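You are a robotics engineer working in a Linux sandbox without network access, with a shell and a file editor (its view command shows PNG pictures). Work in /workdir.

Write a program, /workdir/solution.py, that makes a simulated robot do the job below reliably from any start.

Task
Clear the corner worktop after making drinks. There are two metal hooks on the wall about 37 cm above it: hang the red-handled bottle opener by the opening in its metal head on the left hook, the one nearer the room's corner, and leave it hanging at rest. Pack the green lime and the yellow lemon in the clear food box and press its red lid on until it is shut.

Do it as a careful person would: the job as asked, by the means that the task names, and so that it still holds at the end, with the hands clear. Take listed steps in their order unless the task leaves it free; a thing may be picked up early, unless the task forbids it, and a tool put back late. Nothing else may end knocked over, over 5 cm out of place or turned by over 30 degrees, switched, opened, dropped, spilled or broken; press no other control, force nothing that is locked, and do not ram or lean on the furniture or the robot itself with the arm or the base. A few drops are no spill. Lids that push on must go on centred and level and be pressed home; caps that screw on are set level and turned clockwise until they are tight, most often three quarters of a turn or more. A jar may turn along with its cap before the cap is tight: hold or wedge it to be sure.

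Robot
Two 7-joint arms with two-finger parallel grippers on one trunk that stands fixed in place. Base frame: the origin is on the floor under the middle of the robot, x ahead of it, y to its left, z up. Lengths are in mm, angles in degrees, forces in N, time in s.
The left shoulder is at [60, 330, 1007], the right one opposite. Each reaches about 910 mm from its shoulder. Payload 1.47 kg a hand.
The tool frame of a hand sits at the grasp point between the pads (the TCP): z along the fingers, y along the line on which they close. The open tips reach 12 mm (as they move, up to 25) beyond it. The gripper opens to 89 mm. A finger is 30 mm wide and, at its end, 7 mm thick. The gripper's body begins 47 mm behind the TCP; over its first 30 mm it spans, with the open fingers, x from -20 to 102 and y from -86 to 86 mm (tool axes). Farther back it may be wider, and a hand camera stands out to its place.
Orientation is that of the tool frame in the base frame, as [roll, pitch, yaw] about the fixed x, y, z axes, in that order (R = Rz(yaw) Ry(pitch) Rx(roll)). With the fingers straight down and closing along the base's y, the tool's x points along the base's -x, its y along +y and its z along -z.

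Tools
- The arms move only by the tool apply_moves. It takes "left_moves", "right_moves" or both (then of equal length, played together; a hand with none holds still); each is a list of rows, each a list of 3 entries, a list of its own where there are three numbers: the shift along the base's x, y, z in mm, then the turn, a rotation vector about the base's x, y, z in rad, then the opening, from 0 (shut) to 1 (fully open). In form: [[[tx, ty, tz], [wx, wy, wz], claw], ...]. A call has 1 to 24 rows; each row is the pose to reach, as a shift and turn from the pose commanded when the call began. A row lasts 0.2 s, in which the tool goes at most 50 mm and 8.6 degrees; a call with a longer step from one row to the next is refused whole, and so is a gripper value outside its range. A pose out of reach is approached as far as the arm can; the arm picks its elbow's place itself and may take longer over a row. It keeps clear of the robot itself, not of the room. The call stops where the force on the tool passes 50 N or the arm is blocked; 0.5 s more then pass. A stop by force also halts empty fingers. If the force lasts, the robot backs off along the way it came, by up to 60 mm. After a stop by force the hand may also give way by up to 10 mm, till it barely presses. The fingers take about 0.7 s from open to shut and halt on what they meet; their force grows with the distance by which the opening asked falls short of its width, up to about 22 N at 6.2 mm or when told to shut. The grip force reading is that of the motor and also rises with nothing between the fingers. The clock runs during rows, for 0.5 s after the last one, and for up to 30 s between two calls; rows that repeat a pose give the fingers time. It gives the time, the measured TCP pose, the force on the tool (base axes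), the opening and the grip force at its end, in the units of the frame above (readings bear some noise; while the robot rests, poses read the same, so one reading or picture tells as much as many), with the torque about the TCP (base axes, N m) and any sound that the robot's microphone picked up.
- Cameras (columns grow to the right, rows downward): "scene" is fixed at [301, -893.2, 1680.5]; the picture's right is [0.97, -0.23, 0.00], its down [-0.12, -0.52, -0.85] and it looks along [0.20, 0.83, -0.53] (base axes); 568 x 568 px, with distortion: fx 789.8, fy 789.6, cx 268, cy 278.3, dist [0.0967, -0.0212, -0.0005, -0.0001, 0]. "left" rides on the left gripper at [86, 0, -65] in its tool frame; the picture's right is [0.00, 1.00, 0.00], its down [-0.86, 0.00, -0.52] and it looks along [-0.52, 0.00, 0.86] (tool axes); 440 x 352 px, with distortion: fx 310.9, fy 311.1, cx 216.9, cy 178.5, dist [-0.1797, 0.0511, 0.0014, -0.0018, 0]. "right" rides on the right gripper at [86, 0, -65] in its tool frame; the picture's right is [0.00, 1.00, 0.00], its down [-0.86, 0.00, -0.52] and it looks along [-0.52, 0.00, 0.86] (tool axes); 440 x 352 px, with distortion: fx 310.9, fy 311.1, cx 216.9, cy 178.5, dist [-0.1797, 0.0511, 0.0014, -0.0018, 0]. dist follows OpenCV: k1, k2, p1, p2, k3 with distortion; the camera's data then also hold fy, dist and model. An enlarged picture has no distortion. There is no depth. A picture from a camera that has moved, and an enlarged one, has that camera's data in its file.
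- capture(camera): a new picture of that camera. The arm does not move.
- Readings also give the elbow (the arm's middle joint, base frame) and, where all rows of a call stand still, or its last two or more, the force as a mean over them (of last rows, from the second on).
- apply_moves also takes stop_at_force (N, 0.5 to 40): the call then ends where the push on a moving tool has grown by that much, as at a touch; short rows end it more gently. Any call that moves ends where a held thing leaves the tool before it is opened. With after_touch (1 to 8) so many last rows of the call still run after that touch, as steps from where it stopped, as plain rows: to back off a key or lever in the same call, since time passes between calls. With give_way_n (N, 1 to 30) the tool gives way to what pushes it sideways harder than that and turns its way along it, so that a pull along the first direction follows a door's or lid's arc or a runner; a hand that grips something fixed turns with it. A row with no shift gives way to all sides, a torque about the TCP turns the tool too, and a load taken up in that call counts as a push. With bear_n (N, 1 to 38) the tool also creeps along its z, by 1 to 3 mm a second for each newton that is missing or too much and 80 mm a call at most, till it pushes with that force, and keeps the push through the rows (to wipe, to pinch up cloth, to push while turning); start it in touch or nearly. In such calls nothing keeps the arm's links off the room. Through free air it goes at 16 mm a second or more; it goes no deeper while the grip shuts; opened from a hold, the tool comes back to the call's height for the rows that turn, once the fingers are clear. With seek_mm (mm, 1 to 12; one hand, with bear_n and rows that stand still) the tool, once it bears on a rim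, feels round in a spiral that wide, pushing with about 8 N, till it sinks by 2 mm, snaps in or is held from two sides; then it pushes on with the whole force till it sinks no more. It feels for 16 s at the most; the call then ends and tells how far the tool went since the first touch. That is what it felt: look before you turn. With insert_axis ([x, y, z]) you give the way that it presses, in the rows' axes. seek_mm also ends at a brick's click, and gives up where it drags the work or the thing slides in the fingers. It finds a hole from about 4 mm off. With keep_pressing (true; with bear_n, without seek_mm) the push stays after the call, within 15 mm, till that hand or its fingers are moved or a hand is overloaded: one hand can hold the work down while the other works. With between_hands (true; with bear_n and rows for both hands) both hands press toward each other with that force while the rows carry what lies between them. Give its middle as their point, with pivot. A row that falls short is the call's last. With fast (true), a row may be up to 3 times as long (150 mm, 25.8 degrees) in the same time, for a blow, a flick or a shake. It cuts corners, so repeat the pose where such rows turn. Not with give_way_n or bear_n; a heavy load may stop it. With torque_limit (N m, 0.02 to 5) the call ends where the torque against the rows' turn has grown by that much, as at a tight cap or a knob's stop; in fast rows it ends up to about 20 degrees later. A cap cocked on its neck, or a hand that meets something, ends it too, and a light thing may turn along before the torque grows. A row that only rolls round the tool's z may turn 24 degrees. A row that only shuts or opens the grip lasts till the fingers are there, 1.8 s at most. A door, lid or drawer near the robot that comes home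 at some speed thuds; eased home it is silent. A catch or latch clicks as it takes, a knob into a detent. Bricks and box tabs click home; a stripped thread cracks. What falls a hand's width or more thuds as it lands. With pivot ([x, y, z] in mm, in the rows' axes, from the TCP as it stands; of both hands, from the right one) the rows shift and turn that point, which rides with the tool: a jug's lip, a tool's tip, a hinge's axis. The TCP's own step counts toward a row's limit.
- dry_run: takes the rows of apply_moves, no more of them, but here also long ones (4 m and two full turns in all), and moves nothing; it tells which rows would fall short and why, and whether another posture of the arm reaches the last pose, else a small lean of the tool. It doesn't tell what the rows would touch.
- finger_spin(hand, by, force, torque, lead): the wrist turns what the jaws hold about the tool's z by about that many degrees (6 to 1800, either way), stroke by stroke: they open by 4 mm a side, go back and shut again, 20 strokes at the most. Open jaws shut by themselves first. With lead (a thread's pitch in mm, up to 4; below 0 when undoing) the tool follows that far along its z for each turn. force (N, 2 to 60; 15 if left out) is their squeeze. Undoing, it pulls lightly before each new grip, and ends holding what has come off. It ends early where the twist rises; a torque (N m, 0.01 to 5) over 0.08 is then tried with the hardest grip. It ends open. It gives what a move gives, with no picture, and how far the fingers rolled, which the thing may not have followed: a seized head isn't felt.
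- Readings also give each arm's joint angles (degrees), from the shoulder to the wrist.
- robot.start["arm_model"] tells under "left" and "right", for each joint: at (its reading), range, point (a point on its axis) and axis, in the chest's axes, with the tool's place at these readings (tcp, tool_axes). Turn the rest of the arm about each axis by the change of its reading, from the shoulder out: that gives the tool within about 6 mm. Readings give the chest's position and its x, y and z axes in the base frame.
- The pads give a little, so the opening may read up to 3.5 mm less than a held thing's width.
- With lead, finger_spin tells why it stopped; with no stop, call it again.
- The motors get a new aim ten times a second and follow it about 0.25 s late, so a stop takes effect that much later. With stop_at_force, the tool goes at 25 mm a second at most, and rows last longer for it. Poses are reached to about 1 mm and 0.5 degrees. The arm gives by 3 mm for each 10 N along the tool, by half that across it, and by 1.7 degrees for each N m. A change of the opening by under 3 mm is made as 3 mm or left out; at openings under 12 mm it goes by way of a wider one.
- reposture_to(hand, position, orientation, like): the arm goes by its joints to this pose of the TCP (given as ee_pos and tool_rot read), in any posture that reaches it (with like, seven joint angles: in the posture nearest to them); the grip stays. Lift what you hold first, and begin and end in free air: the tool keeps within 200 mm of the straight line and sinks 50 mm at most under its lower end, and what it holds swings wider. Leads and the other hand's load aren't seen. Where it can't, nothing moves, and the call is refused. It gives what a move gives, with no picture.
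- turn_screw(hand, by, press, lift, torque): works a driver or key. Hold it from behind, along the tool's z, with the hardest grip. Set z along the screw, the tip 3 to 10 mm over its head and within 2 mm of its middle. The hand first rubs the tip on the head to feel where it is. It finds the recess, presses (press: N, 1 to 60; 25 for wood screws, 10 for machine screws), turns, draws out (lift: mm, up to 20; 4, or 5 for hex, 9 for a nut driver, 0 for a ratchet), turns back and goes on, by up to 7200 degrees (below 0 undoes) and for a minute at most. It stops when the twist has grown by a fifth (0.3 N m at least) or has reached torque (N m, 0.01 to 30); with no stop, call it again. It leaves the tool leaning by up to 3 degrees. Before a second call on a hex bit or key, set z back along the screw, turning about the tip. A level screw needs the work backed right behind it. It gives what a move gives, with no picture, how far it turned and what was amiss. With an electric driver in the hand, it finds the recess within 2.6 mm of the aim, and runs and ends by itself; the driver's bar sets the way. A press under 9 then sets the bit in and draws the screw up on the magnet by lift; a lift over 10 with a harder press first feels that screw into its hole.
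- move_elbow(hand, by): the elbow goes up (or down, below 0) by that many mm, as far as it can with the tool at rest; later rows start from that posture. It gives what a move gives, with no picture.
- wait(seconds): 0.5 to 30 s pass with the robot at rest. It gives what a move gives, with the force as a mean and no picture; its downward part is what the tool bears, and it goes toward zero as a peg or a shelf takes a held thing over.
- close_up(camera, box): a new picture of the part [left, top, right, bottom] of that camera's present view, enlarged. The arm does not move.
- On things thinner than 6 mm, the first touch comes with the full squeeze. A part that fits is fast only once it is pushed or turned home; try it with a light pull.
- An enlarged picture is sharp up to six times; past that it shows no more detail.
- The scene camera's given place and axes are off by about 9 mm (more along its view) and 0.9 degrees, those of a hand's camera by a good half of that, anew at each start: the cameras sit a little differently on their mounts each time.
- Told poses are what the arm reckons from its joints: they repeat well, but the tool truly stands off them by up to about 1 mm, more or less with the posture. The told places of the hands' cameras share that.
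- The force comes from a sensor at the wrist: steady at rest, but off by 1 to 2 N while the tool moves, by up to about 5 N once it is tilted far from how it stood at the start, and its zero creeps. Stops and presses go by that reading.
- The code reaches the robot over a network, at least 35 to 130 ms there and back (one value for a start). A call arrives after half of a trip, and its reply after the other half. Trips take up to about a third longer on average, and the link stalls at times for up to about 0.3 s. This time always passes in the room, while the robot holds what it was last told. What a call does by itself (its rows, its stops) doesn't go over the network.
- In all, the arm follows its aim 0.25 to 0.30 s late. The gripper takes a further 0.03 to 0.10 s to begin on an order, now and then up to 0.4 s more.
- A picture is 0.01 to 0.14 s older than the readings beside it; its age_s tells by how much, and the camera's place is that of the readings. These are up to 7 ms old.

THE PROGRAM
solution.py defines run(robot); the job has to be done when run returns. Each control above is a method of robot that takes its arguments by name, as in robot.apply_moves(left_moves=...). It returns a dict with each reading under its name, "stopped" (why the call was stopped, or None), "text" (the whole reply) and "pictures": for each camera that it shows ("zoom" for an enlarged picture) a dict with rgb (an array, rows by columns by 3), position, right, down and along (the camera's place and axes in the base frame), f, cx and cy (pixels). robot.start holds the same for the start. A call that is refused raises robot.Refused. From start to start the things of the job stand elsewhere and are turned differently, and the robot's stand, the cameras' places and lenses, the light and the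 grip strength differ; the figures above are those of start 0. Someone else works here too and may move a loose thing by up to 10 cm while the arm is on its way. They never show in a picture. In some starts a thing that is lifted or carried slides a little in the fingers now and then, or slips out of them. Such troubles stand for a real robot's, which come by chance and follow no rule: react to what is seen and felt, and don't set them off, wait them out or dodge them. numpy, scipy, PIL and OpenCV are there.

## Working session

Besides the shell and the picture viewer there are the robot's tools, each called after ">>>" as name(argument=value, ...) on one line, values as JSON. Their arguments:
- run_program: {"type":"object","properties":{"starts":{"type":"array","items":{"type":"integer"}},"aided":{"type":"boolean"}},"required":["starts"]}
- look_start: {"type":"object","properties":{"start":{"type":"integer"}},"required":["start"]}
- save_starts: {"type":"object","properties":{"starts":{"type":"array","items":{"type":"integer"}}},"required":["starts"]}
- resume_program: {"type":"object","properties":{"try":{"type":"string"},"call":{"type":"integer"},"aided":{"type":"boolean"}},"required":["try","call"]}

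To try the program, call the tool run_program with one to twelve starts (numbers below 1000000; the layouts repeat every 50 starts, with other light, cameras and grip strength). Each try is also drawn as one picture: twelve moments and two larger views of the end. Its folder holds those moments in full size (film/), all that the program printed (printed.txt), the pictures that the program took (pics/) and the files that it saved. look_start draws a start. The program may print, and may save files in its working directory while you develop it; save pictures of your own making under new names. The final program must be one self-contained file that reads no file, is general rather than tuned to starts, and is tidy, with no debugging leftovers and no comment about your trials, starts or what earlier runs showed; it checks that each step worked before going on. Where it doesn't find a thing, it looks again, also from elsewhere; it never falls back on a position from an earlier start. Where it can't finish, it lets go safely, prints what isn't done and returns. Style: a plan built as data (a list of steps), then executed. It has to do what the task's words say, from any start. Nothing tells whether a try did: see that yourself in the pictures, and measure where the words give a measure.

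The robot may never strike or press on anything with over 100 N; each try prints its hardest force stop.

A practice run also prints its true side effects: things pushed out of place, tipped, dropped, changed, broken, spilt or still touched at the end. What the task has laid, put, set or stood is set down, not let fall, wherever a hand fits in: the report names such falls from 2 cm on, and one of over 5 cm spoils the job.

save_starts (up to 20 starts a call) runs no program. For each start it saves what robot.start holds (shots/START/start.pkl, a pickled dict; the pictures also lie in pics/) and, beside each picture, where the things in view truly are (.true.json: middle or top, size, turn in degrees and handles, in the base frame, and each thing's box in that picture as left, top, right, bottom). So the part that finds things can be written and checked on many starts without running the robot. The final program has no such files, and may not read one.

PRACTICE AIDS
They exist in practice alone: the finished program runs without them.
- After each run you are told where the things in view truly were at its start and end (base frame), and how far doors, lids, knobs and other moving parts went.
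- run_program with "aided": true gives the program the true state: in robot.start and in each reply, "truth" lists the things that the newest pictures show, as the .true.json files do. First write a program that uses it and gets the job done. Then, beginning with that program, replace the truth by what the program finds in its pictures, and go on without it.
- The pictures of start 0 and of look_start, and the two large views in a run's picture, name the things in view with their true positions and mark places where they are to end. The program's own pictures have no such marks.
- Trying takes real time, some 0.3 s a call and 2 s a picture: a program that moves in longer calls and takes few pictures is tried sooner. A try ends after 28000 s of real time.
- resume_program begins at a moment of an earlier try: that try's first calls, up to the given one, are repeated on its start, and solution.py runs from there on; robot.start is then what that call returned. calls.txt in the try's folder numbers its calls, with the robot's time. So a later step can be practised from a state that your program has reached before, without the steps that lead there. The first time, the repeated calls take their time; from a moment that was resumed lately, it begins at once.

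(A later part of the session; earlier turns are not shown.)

```bash
cd /workdir; grep -n -B6 -A6 "was blocked" runs/038_start47/dev.txt | cut -c1-170 | head -24; cat tmp/tr2.py; grep -n -B5 -A3 "does not reach" runs/038_start49/dev.txt | cut -c1-170
```

```text
3-   0.0 STEP ready the right arm (real 0s, call 0)
4-   mount 0.97 [-2.9 5.3 -0.6]
5-  14.2 room [828.6 503.3 800. ] 0.05
6-  14.2 STEP ready the left arm (real 13s, call 8)
7-  25.9 travel left False shunned 1 10s [40. 8. -30. 142. 9. -49. -87.]
8-  30.0 near -5 left ball 13 [99. -6. -95. 124. -117. 21. 78.]
9:  30.0 ! reposture_to stopped (left hand): the arm was blocked (forearm on something outside); the commanded pose is now the measured one None
10:Setback: the left arm was stopped on its way: stopped (left hand): the arm was blocked (forearm on something outside); the commanded pose is now the measured one.
11-  31.2 near -5 left ball 13 [99. -6. -95. 124. -117. 21. 78.]
12-   mount 1.00 [4.1 -1.4 2.7]
13-  50.0 room [829.2 503.2 800. ] 0.08
14-  50.0 STEP look the worktop over (real 40s, call 29)
15-  50.0 #3 food box seen 1.00/1.00 [655. 118.8 830.1] err [-3. 1.8 0.1] 1°
16-  50.0 #3 lid seen 1.00/1.00 [458.2 -78. 813.6] err [-0.8 2. 0.6] 0°
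from lg import *
run=sys.argv[1]; a,b=eval(sys.argv[2])
st,L=pickle.load(open(f'/workdir/runs/{run}/log.pkl','rb'))
T=pickle.load(open(f'/workdir/runs/{run}/trace.pkl','rb'))
K={s:Kinematics(st,s) for s in SIDES}; room=Pose(*L[-1]['room'])
for n,name,side,q0,q1,like,stopped,t,w,fs in T:
    if a<=t<=b:
        k=K[side]; cen,r=k.body(q1[None],hand_balls(w)); m=len(k.balls); d=(furniture_distance(room.inner(cen[0]))-r)[4:m]
        print(n,'%.0f'%t,name[:5],side[0],np.degrees(q1).round().astype(int),like and (np.degrees(q1)-like).round().astype(int),k.pose(q1).p.round(),'cl %.0f b%d'%(d.min(),d.argmin()+4),room.inner(cen[0,d.argmin()+4]).round(),(stopped or '')[:30])
62- 256.5 #27 food box seen 1.00/0.68 [654.5 20.2 830. ] moved 1 err [-0.5 -0.8 -0. ] -0°
63- 256.5 #27 lime seen 0.72/1.00 [621.3 12. 826.9] moved 2 err [-1.7 1. -0.1] -7°
64- 268.0 feel left 5.5 [0.3 -0.9 5.4] [654. -26.7 890.7] [-1. 0.6 1. ]
65- 268.0 #28 in hand 0.99 [-11.1 42.4 30.1] [179.7 0.2 -0.1] w 12.0 err [0.3 0.1 -0.5] -0°
66- 269.9 let go lid True w 12.0->24.0 [655.3 17.1 860.5] in box [0.1 -3.3 30.5] [-0.6 0.4 0.2]
67:Setback: the left hand does not reach that far.
68- 280.5 STEP press the lid shut (real 268s, call 166)
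69- 285.8 #30 lid seen 1.00/0.80 [655. 17.6 860.9] moved 1 err [-0. -0.4 -0.1] -0°
70- 294.3 feel left 6.6 [-0.3 0.2 6.6] [654.4 18.6 889.8] [-0.6 0.5 0.9]
```

```bash
cd /workdir; W=135 tmp/d 038_start43 "STEP pack the lime" | sed -n '1,/STEP pack the lemon/p' | grep -v "food box seen\|lemon" | head -70
```

```text
 128.5 STEP pack the lime (real 111s, call 75)
 128.5 grasp lime ('left', [-0.33, 0.42, -0.85], 'k0', 'o68') 0.8s
 139.0 #14 lime seen 0.91/1.00 [423.4 461.3 823.1] moved 1 err [-1.6 -0.7 0.1] -12°
 143.3 #15 lime seen 0.90/1.00 [422. 461.8 823.1] moved 1 err [-3. -0.2 0.1] -29°
 146.5 grasp lime ('left', [0.08, 0.53, -0.85], 'k0', 'o61') 0.9s
 159.9 #16 lime seen 0.92/1.00 [425.2 460.4 823.3] moved 4 err [0.2 -1.6 0.3] -6°
 161.8 grasp lime ('left', [-0.14, 0.51, -0.85], 'k0', 'o68') 0.9s
 166.7 #17 lime seen 0.83/1.00 [425.5 460.7 823.4] moved 0 err [0.5 -1.3 0.4] -11°
 168.6 grasp lime ('left', [-0.22, 0.48, -0.85], 'k0', 'o68') 1.1s
 177.5 #18 lime seen 0.85/1.00 [422.5 461.4 823.1] moved 3 err [-2.5 -0.6 0.1] -13°
 181.9 #19 lime seen 0.87/1.00 [421.3 461. 823. ] moved 1 err [-3.7 -1. -0. ] -28°
 185.0 grasp lime ('left', [0.07, 0.53, -0.85], 'k0', 'o61') 0.9s
 185.0 DRAG lime [26. -86.2 0. ]
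 193.0 #20 lime seen 0.91/1.00 [424.7 460.7 823.3] moved 3 err [-0.3 -1.3 0.3] -4°
 202.8 feel left 7.6 [3.1 -2.5 6.5] [420.8 462.1 874.4] [0.1 0.1 0.7]
 207.7 bear 5 [435.5 386.3 843.4] [0.1 0.1 0.5]
 228.7 #23 inspect lime 0.75 (array([424.4, 461.2, 822.8]), 'tilt 0', 'err [-0.6 -0.8 -0.2] 0°')
 228.7 grasp lime ('left', [-0.3, 0.44, -0.85], 'k0', 'o68') 1.0s
 242.5 #24 lime seen 0.92/1.00 [423.2 461.4 823.1] moved 1 err [-1.8 -0.6 0.1] -14°
 246.9 #25 lime seen 0.86/1.00 [421.7 460.7 823.1] moved 2 err [-3.3 -1.3 0.1] -27°
 250.0 grasp lime ('left', [0.06, 0.53, -0.85], 'k0', 'o61') 0.9s
 257.6 #26 lime seen 0.92/1.00 [425.3 459.9 823.3] moved 4 err [0.3 -2.1 0.3] -5°
Setback: the lime could not be picked up.
 262.3 #27 lime NOT SEEN 0.00/0.00 [425.3 459.9 823. ] moved 0 err [0.3 -2.1 0. ] -5°
 278.2 #30 inspect lime 0.76 (array([424.4, 461.2, 822.8]), 'tilt 0', 'err [-0.6 -0.8 -0.2] -0°')
 278.2 grasp lime ('left', [-0.3, 0.44, -0.85], 'k0', 'o68') 0.9s
 292.7 #31 lime seen 0.93/1.00 [423. 461. 823.1] moved 1 err [-2. -1. 0.1] -14°
 297.0 #32 lime seen 0.87/1.00 [421.7 460.8 823. ] moved 1 err [-3.3 -1.2 0. ] -29°
 300.2 grasp lime ('left', [0.08, 0.52, -0.85], 'k0', 'o61') 1.1s
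 308.6 #33 lime seen 0.91/1.00 [425.2 460.2 823.3] moved 4 err [0.2 -1.8 0.3] -5°
 310.5 grasp lime ('left', [-0.14, 0.51, -0.85], 'k0', 'o68') 1.0s
 318.1 #34 lime seen 0.82/1.00 [425.8 460.5 823.4] moved 1 err [0.8 -1.5 0.4] -5°
 323.2 #35 lime seen 0.86/1.00 [427. 459.7 823.7] moved 1 err [2. -2.3 0.7] -5°
 330.1 feel left 8.8 [1.8 -5.6 6.5] [431.3 444.6 845.9] [0.6 -0.2 0.6]
Setback: the fingers do not get round the lime.
 335.5 #36 lime NOT SEEN 0.00/0.00 [427. 459.7 823. ] moved 1 err [2. -2.3 0. ] -5°
 350.3 #39 inspect lime 0.78 (array([424.3, 461.3, 822.8]), 'tilt 0', 'err [-0.7 -0.7 -0.2] -1°')
 350.3 grasp lime None 0.6s
 350.3 grasp lime None 1.0s
 350.3 DRAG lime [25.3 -86.4 0. ]
 363.1 #40 lime seen 1.00/0.58 [423.9 462. 823. ] moved 1 err [-1.1 -0. -0. ] -20°
 374.0 feel left 7.2 [0.5 -4.8 5.3] [424.8 455.6 873.7] [0.1 0.3 1.3]
 378.7 bear 5 [449.3 388. 853.2] [-0.1 0.3 0.6]
 399.4 #43 inspect lime 0.77 (array([422.4, 461.5, 822.9]), 'tilt 0', 'err [-0.6 -0.5 -0.1] -2°')
 399.4 grasp lime None 0.6s
 399.4 grasp lime None 0.6s
 399.4 DRAG lime [25.7 -86.3 0. ]
 412.6 #44 lime seen 0.92/0.57 [423.2 461.1 822.9] moved 1 err [0.2 -0.9 -0.1] -38°
 412.6 grasp lime ('left', [-0.08, 0.7, -0.71], 'k0', 'o68') 1.1s
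 424.2 #45 lime seen 0.67/1.00 [422.5 461.5 822.9] moved 1 err [-0.5 -0.5 -0.1] -5°
 426.3 grasp lime None 1.0s
 426.3 grasp lime None 0.8s
 426.3 DRAG lime [25.6 -86.3 0. ]
 434.9 #46 lime seen 0.89/1.00 [423.8 460.4 823.2] moved 2 err [0.8 -1.6 0.2] -8°
 446.2 feel left 6.1 [0.9 -4.2 4.3] [423.4 450.6 867.4] [-0.1 0.5 0.4]
 450.9 bear 5 [448.8 384. 846.2] [0.1 0.5 0.5]
 469.5 #49 inspect lime 0.75 (array([421.8, 460.8, 823. ]), 'tilt 0', 'err [-1.2 -1.2 0. ] -3°')
 469.5 grasp lime ('left', [-0.03, 0.73, -0.68], 'k0', 'o61') 0.9s
 469.5 DRAG lime [25.8 -86.2 0. ]
 482.2 #50 lime seen 0.86/0.58 [423. 460.7 823. ] moved 1 err [-0. -1.3 -0. ] -44°
 482.2 grasp lime ('left', [-0.09, 0.7, -0.71], 'k0', 'o68') 1.2s
 493.8 #51 lime seen 0.67/1.00 [422. 461.6 822.9] moved 1 err [-1. -0.4 -0.1] -8°
 495.7 grasp lime None 0.6s
 495.7 grasp lime None 0.6s
 495.7 DRAG lime [25.8 -86.2 0. ]
 503.8 #52 lime seen 0.89/1.00 [422.8 459.6 823.2] moved 2 err [-0.2 -2.4 0.2] -12°
 514.0 feel left 3.5 [0.1 -1.7 3.1] [422.1 453.2 866.2] [0. 0.6 1.2]
 518.9 bear 5 [448.2 382.7 849.4] [0.1 0. 0.9]
Setback: the lime could not be picked up.
 530.6 #53 lime NOT SEEN 0.00/0.00 [0. 0. 823.] err [-447. -415. 2.] -20°
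```

```bash
cd /workdir; ls; wc -l src/*; cat tmp/build.sh; ls runs | tail -20
```

```text
old
pics
runs
shots
solution.py
src
start0
tmp
  130 src/00_head.py
  146 src/10_arm.py
   36 src/20_room.py
  159 src/30_plan.py
  168 src/40_drive.py
  194 src/50_vision.py
  142 src/55_shapes.py
  185 src/60_find.py
  166 src/65_cell.py
  264 src/70_handle.py
  436 src/80_steps.py
 2026 total
#!/bin/bash
# build.sh [extra files]: the program, with development wrappers if named
cd /workdir; cat src/*.py "$@" > solution.py; python -c "import ast;ast.parse(open('solution.py').read())"
034_start3
034_start36
034_start39
034_start5
035_start3
036_start0
037_start16
037_start23
037_start29
037_start3
037_start30
037_start36
038_start24
038_start25
038_start30
038_start35
038_start43
038_start47
038_start48
038_start49
```

```bash
cd /workdir; cat src/00_head* src/10_arm* src/20_room* src/30_plan* src/40_drive*
```

```text
"""Hang the bottle opener on the left hook, pack the lime and the lemon, and shut the food box.

Lengths are in mm. Angles are in radians unless a name or a comment says degrees.
"""
import time
from collections import Counter
from collections.abc import Callable
from dataclasses import dataclass, field
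from functools import cache, partial
from itertools import product

import cv2
import numpy as np
from scipy import ndimage
from scipy.spatial.transform import Rotation

X, Y, Z = np.eye(3)
SIDES = ("left", "right")


class Setback(Exception):
    """A step did not work out and has to be begun again."""


# ---------------------------------------------------------------- geometry

def unit(v):
    v = np.asarray(v, float)
    return v / np.linalg.norm(v, axis=-1, keepdims=True)


def ramp(value, low, high):
    return np.clip((value - low) / (high - low), 0, 1)


def turn(vector):
    return Rotation.from_rotvec(vector).as_matrix()


def turn_vector(matrix):
    return Rotation.from_matrix(matrix).as_rotvec()


def about(axis, angles):
    """Rotation matrices about the y (1) or z (2) axis, one for each angle."""
    i, j = (axis + 1) % 3, (axis + 2) % 3
    m = np.zeros(np.shape(angles) + (3, 3))
    m[..., axis, axis] = 1
    m[..., i, i] = m[..., j, j] = np.cos(angles)
    m[..., j, i] = np.sin(angles)
    m[..., i, j] = -m[..., j, i]
    return m


def heading(angle):
    return np.array([np.cos(angle), np.sin(angle), 0.0])


def wrap(angle, period=2 * np.pi):
    return (angle + period / 2) % period - period / 2


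def axes(z, x):
    """A rotation matrix with this z axis and an x axis as near to x as can be."""
    z = unit(z)
    x = unit(x - z * np.dot(x, z))
    return np.column_stack([x, np.cross(z, x), z])


@dataclass
class Pose:
    p: np.ndarray
    R: np.ndarray = field(default_factory=lambda: np.eye(3))

    def __matmul__(self, other):
        return Pose(self.p + self.R @ other.p, self.R @ other.R)

    def inverse(self):
        return Pose(-self.R.T @ self.p, self.R.T)

    def outer(self, points):
        return np.asarray(points, float) @ self.R.T + self.p

    def inner(self, points):
        return (np.asarray(points, float) - self.p) @ self.R

    def shifted(self, shift):
        return Pose(self.p + shift, self.R)

    def backed(self, distance):
        return self.shifted(-distance * self.R[:, 2])

    def toward(self, other, part):
        return Pose(self.p + part * (other.p - self.p), turn(part * turn_vector(other.R @ self.R.T)) @ self.R)

    def gap(self, other):
        """How far another pose is away, and by how much it is turned."""
        return np.linalg.norm(other.p - self.p), np.linalg.norm(turn_vector(other.R @ self.R.T))

    def steps(self, other, length, angle):
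        """Poses along the straight way to another, at most that far apart."""
        count = int(np.max(np.divide(self.gap(other), (length, angle)))) + 1
        return [self.toward(other, k / count) for k in range(1, count + 1)]

    @property
    def yaw(self):
        return np.arctan2(self.R[1, 0], self.R[0, 0])


def level(p, yaw):
    return Pose(np.asarray(p, float), about(2, yaw))


def chain(a, b, radius, count):
    """A row of balls (x, y, z, radius) from a to b."""
    return np.column_stack([np.linspace(a, b, count), np.full(count, float(radius))])


def moved(pose, balls):
    return np.column_stack([pose.outer(balls[:, :3]), balls[:, 3]])


def ball_distance(balls, points):
    return (np.linalg.norm(points[..., None, :] - balls[:, :3], axis=-1) - balls[:, 3]).min(axis=-1)


def box_distance(points, low, high):
    d = np.maximum(np.asarray(low) - points, points - np.asarray(high))
    return np.linalg.norm(np.maximum(d, 0), axis=-1) + np.minimum(d.max(axis=-1), 0)


# ---------------------------------------------------------------- the robot's body

# Balls that cover the links of the straight right arm, from its shoulder: (joint they ride on, balls).
LINK_BALLS = [
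    (0, chain((0, 0, -200), (0, 0, 0), 54, 4)),
    (1, chain((0, 72, 0), (0, 72, 70), 55, 2)),
    (1, chain((0, 45, 115), (0, 0, 160), 50, 2)),
    (2, chain((10, 0, 215), (52, 0, 293), 52, 3)),
    (3, chain((52, -80, 293), (-20, -80, 390), 55, 4)),
    (3, chain((-25, -35, 400), (-25, 0, 410), 46, 2)),
    (3, chain((-25, 0, 450), (-25, 0, 490), 46, 2)),
    (4, chain((-25, -35, 530), (-25, -68, 575), 42, 2)),
    (4, chain((-25, -66, 610), (-25, -62, 638), 46, 2)),
    (5, chain((-25, 0, 635), (-101, 0, 625), 46, 3)),
    (5, chain((-101, 0, 665), (-101, 0, 735), 43, 3)),
]
# The gripper's body, the box on its back and the camera on its stalk, in the tool frame.
PALM_BALLS = np.vstack([
    chain((0, -24, -110), (0, 24, -110), 36, 3),
    chain((0, -32, -70), (0, 32, -70), 25, 4),
    chain((-50, 0, -125), (-50, 0, -95), 26, 2),
    chain((50, 0, -125), (70, 0, -92), 12, 3),
    [(88, 0, -68, 24)],
])
FINGER_END = 7.0        # a finger's thickness at its tip,
FINGER_TAPER = 0.25     # and how it grows from there
FULL_OPENING = 88.8
FINGERS_DOWN = axes(-Z, X)
CAMERA_MOUNT = Pose(np.array([86.0, 0, -65]), axes([-0.518, 0, 0.855], Y))


def tip_reach(opening):
    """How far the finger tips stand beyond the tool's centre point at this opening."""
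    return np.sqrt(53.9 ** 2 - (opening / 2 - 9.6) ** 2) - 29.26


def hand_balls(opening):
    """Balls along the edges of the fingers, on their knuckles and on the gripper's body."""
    balls = [PALM_BALLS]
    for s in (-1, 1):
        y, z = opening / 2, tip_reach(opening)
        backs = [(x, s * (y + FINGER_END + FINGER_TAPER * b - 2.5), z - b, 2.5)
                 for x in (-13, 13) for b in (2.5, 9, 16, 23, 30, 37, 44)]
        pads = [(x, s * (y + 2.5), z - b, 2.5) for x, b in ((-13, 2.5), (0, 2.5), (13, 2.5), (-13, 20), (13, 20))]
        knuckles = [(0, s * (y + 16), z - 62, 16), (0, s * (0.82 * y + 38), z - 0.4 * y - 64, 14)]
        balls += [backs, pads, knuckles]
    return np.vstack(balls)


class Kinematics:
    """One arm: joints about z and y by turns, with offsets at the elbow and the wrist."""

    def __init__(self, start, side):
        model = start["arm_model"][side]
        points, spins, tcp = np.array(model["point"]), unit(model["axis"]), np.array(model["tcp"])
        for i, angle in enumerate(np.radians(model["at"])):
            back = turn(-angle * spins[i])
            tcp = points[i] + back @ (tcp - points[i])
            points[i + 1:] = points[i] + (points[i + 1:] - points[i]) @ back.T
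            spins[i + 1:] = spins[i + 1:] @ back.T
        self.signs = np.sign(spins.sum(axis=1))
        self.shoulder = points[0] + start["chest position"]
        self.points = (np.vstack([points, tcp]) - points[0]) * [1, 0, 1]
        self.tool_axes = np.diag([-1.0, -1, 1])
        self.low, self.high = np.radians(model["range"]).T
        mirror = [1, 1 if side == "right" else -1, 1, 1]
        self.ball_link = np.concatenate([[link] * len(balls) for link, balls in LINK_BALLS])
        self.balls = np.vstack([balls for _, balls in LINK_BALLS]) * mirror

    def frames(self, q):
        """For postures (n, 7): each link's turn (n, 7, 3, 3) and each joint's place with the tool's (n, 8, 3)."""
        turns, places = np.empty((len(q), 7, 3, 3)), np.empty((len(q), 8, 3))
        places[:, 0], R = self.shoulder, np.eye(3)
        for i in range(7):
            R = turns[:, i] = R @ about(2 - i % 2, self.signs[i] * q[:, i])
            places[:, i + 1] = places[:, i] + R @ (self.points[i + 1] - self.points[i])
        return turns, places

    def pose(self, q):
        turns, places = self.frames(q[None])
        return Pose(places[0, 7], turns[0, 6] @ self.tool_axes)

    def body(self, q, tool_balls):
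        """Centres (n, balls, 3) and radii of the links' balls followed by the tool's."""
        turns, places = self.frames(q)
        k = self.ball_link
        links = places[:, k] + np.einsum("nkij,kj->nki", turns[:, k], self.balls[:, :3] - self.points[k])
        tool = places[:, 7:] + (tool_balls[:, :3] @ self.tool_axes) @ turns[:, 6].transpose(0, 2, 1)
        return np.concatenate([links, tool], axis=1), np.concatenate([self.balls[:, 3], tool_balls[:, 3]])

    def jacobian(self, q):
        """The Jacobian with lengths in units of 300 mm, and the tool's places and axes."""
        turns, places = self.frames(q)
        spins = np.stack([turns[:, i, :, 2 - i % 2] * self.signs[i] for i in range(7)], axis=1)
        sweep = np.cross(spins, places[:, 7:] - places[:, :7]) / 300
        return np.concatenate([sweep, spins], axis=2).transpose(0, 2, 1), places[:, 7], turns[:, 6] @ self.tool_axes

    def agility(self, q):
        """How far postures are from a singular one."""
        return np.linalg.svd(self.jacobian(q)[0], compute_uv=False)[:, -1]

    def swivel(self, q):
        """How far the elbow is turned from upright, about the line from the shoulder to the wrist."""
        places = self.frames(q)[1] - self.shoulder
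        line = unit(places[:, 4])
        across = np.cross(line, Z)
        return np.arctan2((places[:, 3] * across).sum(axis=1), (places[:, 3] * np.cross(across, line)).sum(axis=1))

    def slack(self, q):
        return np.minimum(q - self.low, self.high - q).min(axis=-1)

    def track(self, q, goal):
        """The nearest postures that reach the goal, and which of them do."""
        for _ in range(4):
            J, p, R = self.jacobian(q)
            error = np.hstack([(goal.p - p) / 300, turn_vector(goal.R @ R.transpose(0, 2, 1))])
            Jt = J.transpose(0, 2, 1)
            q = q + (Jt @ np.linalg.solve(J @ Jt + 1e-4 * np.eye(6), error[..., None]))[..., 0]
        return q, np.linalg.norm(error, axis=1) < 0.005

    def postures(self, goal):
        """Postures that reach the goal, found in closed form for a sweep of the last joint."""
        upper, fore = self.points[3], self.points[4] - self.points[3]
        t7 = np.radians(np.arange(-168, 169, 3.0))
        R6 = goal.R @ self.tool_axes @ about(2, -t7)
        wrist = goal.p - self.shoulder - R6 @ (self.points[7] - self.points[5])
        span = ((wrist ** 2).sum(axis=1) - upper @ upper - fore @ fore) / (2 * np.sqrt(upper @ upper * (fore @ fore)))
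        t4 = np.arctan2(upper[0], upper[2]) - np.arctan2(fore[0], fore[2]) + np.arccos(np.clip(span, -1, 1))
        w4, w6 = about(1, -t4) @ upper + fore, np.einsum("nji,nj->ni", R6, wrist)
        lean = w4[:, 2] / np.hypot(w6[:, 0], w6[:, 2])
        ok = (np.abs(span) < 1) & (np.abs(lean) < 1)
        t4, t7, R6, wrist, w4, w6, lean = (a[ok] for a in (t4, t7, R6, wrist, w4, w6, lean))
        found = []
        for elbow in (-1, 1):
            t6 = elbow * np.arccos(lean) - np.arctan2(w6[:, 0], w6[:, 2])
            R5 = R6 @ about(1, -t6)
            w5 = np.einsum("nji,nj->ni", R5, wrist)
            t5 = np.arctan2(0, w4[:, 0]) - np.arctan2(w5[:, 1], w5[:, 0])
            R3 = R5 @ about(2, -t5) @ about(1, -t4)
            for s in (-1, 1):
                t1, t3 = np.arctan2(s * R3[:, 1, 2], s * R3[:, 0, 2]), np.arctan2(s * R3[:, 2, 1], -s * R3[:, 2, 0])
                found.append(np.column_stack([t1, s * np.arccos(np.clip(R3[:, 2, 2], -1, 1)), t3, t4, t5, t6, t7]))
        q = wrap(np.vstack(found) * self.signs)
        return q[self.slack(q) > np.radians(6)]


# ---------------------------------------------------------------- the kitchen

# The room's frame has its origin on the worktop in the corner, x into the back wall, y into the side wall.
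WORKTOP_HEIGHT = 800.0
WORKTOP_DEPTH = 538.0
UPSTAND_HEIGHT = 40.0
BACK_WALL = -5.0
FAR = 3000.0
FURNITURE = [
    ((-WORKTOP_DEPTH, -FAR, -FAR), (FAR, FAR, 0)),          # worktop
    ((BACK_WALL, -FAR, -FAR), (FAR, FAR, FAR)),             # back wall
    ((-560, -3, -FAR), (FAR, FAR, FAR)),                    # side wall
    ((-16, -FAR, 0), (FAR, FAR, UPSTAND_HEIGHT)),           # upstands
    ((-WORKTOP_DEPTH, -16, 0), (FAR, FAR, UPSTAND_HEIGHT)),
    ((-645, -22, -FAR), (-545, FAR, FAR)),                  # door frame
    ((-FAR, 70, -FAR), (-600, FAR, FAR)),                   # sliding door
    ((-500, -20, 385), (-365, FAR, 490)),                   # light switch
    ((-14, -625, 70), (FAR, -440, 165)),                    # sockets
    ((-375, -FAR, 748), (FAR, FAR, FAR)),                   # wall cupboards
    ((-440, -FAR, 0), (FAR, -770, 70)),                     # hob
    ((-41, -700, 368), (FAR, -100, 420)),                   # the strip of wall with the hooks
]
CLUTTER_HEIGHT = 70.0
CLUTTER = ((-WORKTOP_DEPTH - 30, -FAR, 0), (FAR, FAR, CLUTTER_HEIGHT))  # where loose things may stand unseen
HOOD_SIDE = -672.0
HOOD_FACE = (np.array([-60.0, 0, 250]), unit([-0.86, 0, -0.51]))
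ROBOT_STAND = [((-250, -480, 0), (215, 480, 745)), ((-260, -130, 0), (40, 130, 2000)), ((-160, -130, 1520), (0, 130, 2000))]


def furniture_distance(points):
    """Distance from points in the room's frame to the nearest fixed thing."""
    hood = np.maximum.reduce([points[..., 1] - HOOD_SIDE, (points - HOOD_FACE[0]) @ HOOD_FACE[1],
                              HOOD_FACE[0][2] - points[..., 2], -375 - points[..., 0]])
    return np.minimum.reduce([hood] + [box_distance(points, *box) for box in FURNITURE])


# ---------------------------------------------------------------- motion planning

LINK_MARGIN = 8.0
GOOD_POSTURE = 0.5      # the cost of a posture so good that no better one is looked for


class Space:
    """The free space of one arm, with a given opening and load, while the other arm rests.

    Ways are planned with full care; less of it uses up the margins that the plan has left.
    """

    def __init__(self, arm, opening, load, care=1.0):
        self.kin, self.shunned, self.room, self.care = arm.kin, arm.shunned, arm.cell.room, care
        self.other_arm = arm.other.balls(arm.other.rest)
        self.tall = [(thing, pose) for thing, pose in arm.cell.poses.items()
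                     if pose.outer(thing.parts[0].cloud)[:, 2].max() > WORKTOP_HEIGHT + CLUTTER_HEIGHT + 5]
        self.tool = np.vstack([hand_balls(opening), load])
        self.loaded = len(load) > 0
        links = arm.kin.ball_link
        self.margin = np.concatenate([np.where(links > 0, LINK_MARGIN * (2 * care - 1), -50), np.zeros(len(self.tool))])
        rank = np.concatenate([links, np.full(len(self.tool), 7)])
        bulky = np.concatenate([arm.kin.balls, self.tool])[:, 3] > 8
        self.pairs = np.nonzero((rank[:, None] - rank[None] >= 3) & bulky[:, None])
        self.moving = (rank >= 2) & bulky

    def obstacle_distance(self, points):
        local = self.room.inner(points)
        return np.minimum.reduce([furniture_distance(local), box_distance(local, *CLUTTER)]
                                 + [thing.distance(pose.inner(points)) for thing, pose in self.tall])

    def tool_clearance(self, poses):
        points = np.array([pose.outer(self.tool[:, :3]) for pose in poses])
        return (self.obstacle_distance(points) - self.tool[:, 3]).min()

    def clearances(self, q):
        """For postures (n, 7): the room left round the links, and round the tool."""
        centres, radii = self.kin.body(q, self.tool)
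        d = self.obstacle_distance(centres) - radii - self.margin
        c, r = centres[:, self.moving], radii[self.moving]
        stand = np.minimum.reduce([box_distance(c, *box) for box in ROBOT_STAND]) - r
        o = self.other_arm[:, :3]
        square = (c ** 2).sum(axis=2)[..., None] + (o ** 2).sum(axis=1) - 2 * c @ o.T
        other = (np.sqrt(np.maximum(square, 0)) - self.other_arm[:, 3]).min(axis=2) - r - 20
        i, j = self.pairs
        own = np.linalg.norm(centres[:, i] - centres[:, j], axis=2) - radii[i] - radii[j]
        n = len(self.kin.balls)
        body = np.minimum.reduce([d[:, :n].min(axis=1), stand.min(axis=1), other.min(axis=1), own.min(axis=1) - 8])
        if self.loaded:
            d[:, -1] = np.minimum(d[:, -1], self.room.inner(centres[:, -1])[:, 0] + WORKTOP_DEPTH - 30)
        for posture in self.shunned:
            body = np.minimum(body, 300 * (np.linalg.norm(q - posture, axis=1) - 0.2))
        return body, d[:, n:].min(axis=1)

    def clearance(self, q):
        return np.minimum(*self.clearances(q))

    def follow(self, q, poses, near):
        """Carry postures straight through the poses: where they end, and what each way costs."""
        room, agility = self.clearances(q)[0], self.kin.agility(q)
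        for a, b in zip(poses, poses[1:]):
            for pose in a.steps(b, 30, 0.15):
                q, reached = self.kin.track(q, pose)
                usable = reached & (self.kin.slack(q) > np.radians(5) * self.care)
                room = np.minimum(room, np.where(usable, self.clearances(q)[0], -FAR))
                agility = np.minimum(agility, self.kin.agility(q))
                if room.max() < 0:
                    return q, np.full(len(q), np.inf)
        usable = (room > 0) & (agility > 0.035 * self.care)
        return q, np.where(usable, self.posture_cost(q, room, agility, near), np.inf)

    def straight_cost(self, q, poses):
        """What it costs to go from a posture through the poses in straight lines."""
        start = self.kin.pose(q)
        ends = min(self.tool_clearance([start]), self.tool_clearance(poses[:1]))
        if self.tool_clearance(start.steps(poses[0], 20, 0.1)) < min(ends - 3, 10):
            return np.inf
        return self.follow(q[None], [start] + poses, q)[1][0]

    def best_posture(self, poses, near):
        """The best posture at the first pose from which the others follow in straight lines: (cost, posture)."""
        q = self.kin.postures(poses[-1])
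        if not len(q) or self.tool_clearance(poses[:1]) < 3:
            return np.inf, None
        room = self.clearances(q)[0]
        cost = np.where(room > 0, self.posture_cost(q, room, self.kin.agility(q), near), np.inf)
        q, cost = self.follow(q[np.argsort(cost)[:16]], poses[::-1], near)
        return cost.min(), q[cost.argmin()]

    def best_way(self, ways, near, limit=np.inf):
        """Of ways given as (cost, poses), the one that suits the arm best: (cost, poses, first posture)."""
        best = (limit, None, None)
        for cost, poses in sorted(ways, key=lambda way: way[0]):
            if cost + GOOD_POSTURE >= best[0]:
                break
            more, q = self.best_posture(poses, near)
            if cost + more < best[0]:
                best = (cost + more, poses, q)
        return best

    def posture_cost(self, q, room, agility, near):
        return (3 * np.maximum(1 - room / 45, 0) ** 2 + 3 * np.maximum(1 - agility / 0.2, 0) ** 2
                + np.maximum(1 - self.kin.slack(q) / 0.45, 0) ** 2
                + 0.08 * np.abs(q - near) @ [1, 1, 1, 1, 1, 1, 0.5] + 0.5 * self.kin.swivel(q) ** 2
                + np.maximum(np.abs(q[:, [0, 2, 4, 5]]) - [1.6, 1.4, 1.5, 2.1], 0).sum(axis=1))

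    def route(self, start, goal, rng):
        """A list of postures from start to goal with free straight joint moves between them, or None."""
        ends = np.array([start, goal])
        end_room = self.clearance(ends)
        for margin, tries in ((30, 150), (15, 400), (5, 800)):
            def free(a, b):
                q = np.linspace(a, b, int(np.abs(b - a).max() / 0.035) + 2)
                away = np.linalg.norm(q[:, None] - ends, axis=2)
                need = np.minimum(margin, (end_room - 1.5 + 25 * away).min(axis=1))
                return all((self.clearance(q[part]) >= need[part]).all() for part in (np.s_[::-5], np.s_[:]))

            path = [start, goal] if free(start, goal) else self.grow_trees(start, goal, free, tries, rng)
            if path:
                return self.straighten(path, free, rng)
        return None

    def grow_trees(self, start, goal, free, tries, rng):
        trees = [[[start]], [[goal]]]

        def reach(tree, target, limit):
            branch = min(tree, key=lambda nodes: np.linalg.norm(nodes[-1] - target))
            gap = target - branch[-1]
            node = branch[-1] + gap * min(1, limit / max(np.linalg.norm(gap), 1e-9))
            if free(branch[-1], node):
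                tree.append(branch + [node])
                return tree[-1]

        for k in range(tries):
            sample = start + rng.random() * (goal - start) + rng.normal(size=7) * rng.uniform(0.1, 0.9)
            grown = reach(trees[k % 2], np.clip(sample, self.kin.low + 0.1, self.kin.high - 0.1), 0.6)
            joined = grown and reach(trees[1 - k % 2], grown[-1], np.inf)
            if joined:
                path = grown + joined[-2::-1]
                return path[::-1] if k % 2 else path
            if grown:
                reach(trees[1 - k % 2], grown[-1], 0.6)
        return None

    @staticmethod
    def straighten(path, free, rng):
        for _ in range(30 if len(path) > 2 else 0):
            i, j = np.sort(rng.choice(len(path) - 1, 2, replace=False))
            a, b = (path[k] + rng.random() * (path[k + 1] - path[k]) for k in (i, j))
            if free(a, b):
                path = path[:i + 1] + [a, b] + path[j + 1:]
        lean = [path[0]]
        while len(path) > 1:
            j = next(j for j in range(len(path) - 1, 0, -1) if j == 1 or free(path[0], path[j]))
            path = path[j:]
            lean.append(path[0])
        return lean



# ---------------------------------------------------------------- moving the arms

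HOP = np.radians([28, 28, 28, 28, 35, 35, 50])     # how far the joints go in one call
NO_LOAD = np.zeros((0, 4))
DETOUR = 1.5            # what a way by the joints costs more than a straight one


class Arm:
    """One arm with its hand: readings, planned joint moves and straight tool moves."""

    def __init__(self, cell, side):
        self.cell, self.side = cell, side
        self.kin = Kinematics(cell.robot.start, side)
        self.mount = CAMERA_MOUNT
        self.rest = self.q
        self.shunned = []           # postures that the arm would not take
        self.aim = self.width       # the opening last asked for
        self.held = None            # the thing in the hand,
        self.in_hand = None         # and its pose in the tool frame

    def read(self, name):
        return np.array(self.cell.readings[f"{self.side}_{name}"], float)

    @property
    def pose(self):
        return Pose(self.read("ee_pos"), Rotation.from_euler("xyz", self.read("tool_rot"), degrees=True).as_matrix())

    @property
    def q(self):
        return np.radians(self.read("joint angles"))

    @property
    def width(self):
        return float(self.read("width"))

    @property
    def resting(self):
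        return np.abs(self.q - self.rest).max() < 0.2

    @property
    def other(self):
        return self.cell.arms[SIDES[self.side == "left"]]

    def balls(self, q):
        centres, radii = self.kin.body(q[None], hand_balls(self.width))
        return np.column_stack([centres[0], radii])

    def space(self, care=1.0):
        return Space(self, self.width, moved(self.in_hand, self.held.balls) if self.held else NO_LOAD, care)

    def can_follow(self, poses):
        """Whether the arm, as it stands now, gets through the poses in straight lines."""
        return self.space(0.5).follow(self.q[None], [self.pose] + poses, self.q)[1][0] < np.inf

    def call(self, name, **arguments):
        """Call the robot and see that the load is still there. Gives the reason if the call was stopped."""
        stopped = self.cell.call(name, **arguments)["stopped"]
        if self.held and (self.width < self.held.width / 2 or "left the tool" in (stopped or "")):
            thing, self.held = self.held, None
            self.cell.lose(thing, self.pose @ self.in_hand)
            self.cell.slips += 1
            raise Setback(f"the {thing.name} slipped out of the hand")
        return stopped

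    def rows(self, poses, **options):
        claw, here = float(np.clip(self.aim / FULL_OPENING, 0, 1)), self.pose
        moves = [[(pose.p - here.p).round(2).tolist(), turn_vector(pose.R @ here.R.T).round(5).tolist(), claw]
                 for pose in poses]
        return self.call("apply_moves", **{f"{self.side}_moves": moves}, **options)

    def grip(self, opening):
        self.aim = opening
        self.rows([self.pose] * 3)

    def glide(self, goal, step=32.0, force=None):
        """Go straight to the goal, by that many mm a row. With a force, a touch ends it; tells if one did."""
        options = {"stop_at_force": force} if force else {}
        while True:
            before, poses = self.pose, self.pose.steps(goal, step, 0.12 if step > 20 else 0.08)
            stopped = self.rows(poses[:24], **options)
            if stopped and "as was asked" not in stopped:
                raise Setback(f"the {self.side} hand was stopped: {stopped}")
            if stopped or len(poses) <= 24 and np.all(np.less(self.pose.gap(goal), (5, 0.1))):
                return bool(stopped)
            if np.all(np.less(self.pose.gap(before), (3, 0.05))):
                raise Setback(f"the {self.side} hand does not reach that far")

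    def feel(self, goal, force, step=3.0):
        """Go slowly toward the goal till a touch lasts. Tells how many mm were left to go."""
        for _ in range(5):
            before = self.pose
            if not self.glide(goal, step, force) or before.gap(self.pose)[0] < 1:
                break
        return self.pose.gap(goal)[0]

    def retreat(self, poses, step=12.0):
        """Back out through the poses, with or without the load."""
        try:
            for pose in poses:
                self.glide(pose, step)
        except Setback:
            self.glide(poses[-1], step)
            raise

    def hop(self, q):
        """Move the joints to a posture nearby. Tells whether the arm took that posture."""
        goal = self.kin.pose(q)
        yaw = goal.yaw
        rest = about(2, -yaw) @ goal.R
        angles = np.degrees([np.arctan2(-rest[1, 2], rest[1, 1]), np.arctan2(-rest[2, 0], rest[0, 0]), yaw])
        try:
            stopped = self.call("reposture_to", hand=self.side, position=goal.p.tolist(),
                                orientation=angles.tolist(), like=np.degrees(q).tolist())
        except self.cell.robot.Refused:
            return False
        if stopped:
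            raise Setback(f"the {self.side} arm was stopped on its way: {stopped}")
        return np.linalg.norm(self.balls(self.q)[9:, :3] - self.balls(q)[9:, :3], axis=1).max() < 35

    def travel(self, goal):
        """Go to a posture by a planned way through free air. Tells whether the arm got there."""
        for _ in range(4):
            path = self.space().route(self.q, goal, self.cell.rng)
            if path is None:
                return False
            stops = []
            for a, b in zip(path, path[1:]):
                stops += list(np.linspace(a, b, int((np.abs(b - a) / HOP).max()) + 2)[1:])
            missed = next((q for q in stops if not self.hop(q)), None)
            if missed is None:
                return True
            if np.linalg.norm(missed - self.q) > 0.25:
                self.shunned.append(missed)
            if np.linalg.norm(missed - goal) < 0.25:
                return False
        return False

    def withdraw(self):
        if not self.resting and not self.travel(self.rest):
            raise Setback(f"the {self.side} arm finds no way back to its rest")

    def move(self, ways):
        """Go to the start of the best of some ways, given as (cost, poses), straight if that is free.

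        Gives that way's poses, which the arm can then follow in straight lines.
        """
        self.other.withdraw()
        for _ in range(4):
            space = self.space()
            cheap = sorted(ways, key=lambda way: way[0])[:8]
            cost, poses = min(((cost + space.straight_cost(self.q, poses), poses) for cost, poses in cheap),
                              key=lambda way: way[0], default=(np.inf, None))
            _, round_about, posture = space.best_way(ways, self.q, cost - DETOUR * (2 if self.held else 1))
            if round_about:
                if self.travel(posture):
                    if self.can_follow(round_about):
                        return round_about
                    self.shunned.append(posture)
            elif cost < np.inf:
                for pose in self.pose.steps(poses[0], 300, 1.3):
                    if space.straight_cost(self.q, poses) == np.inf:
                        break
                    self.glide(pose)
                else:
                    return poses
        raise Setback(f"the {self.side} arm finds no free way")
```

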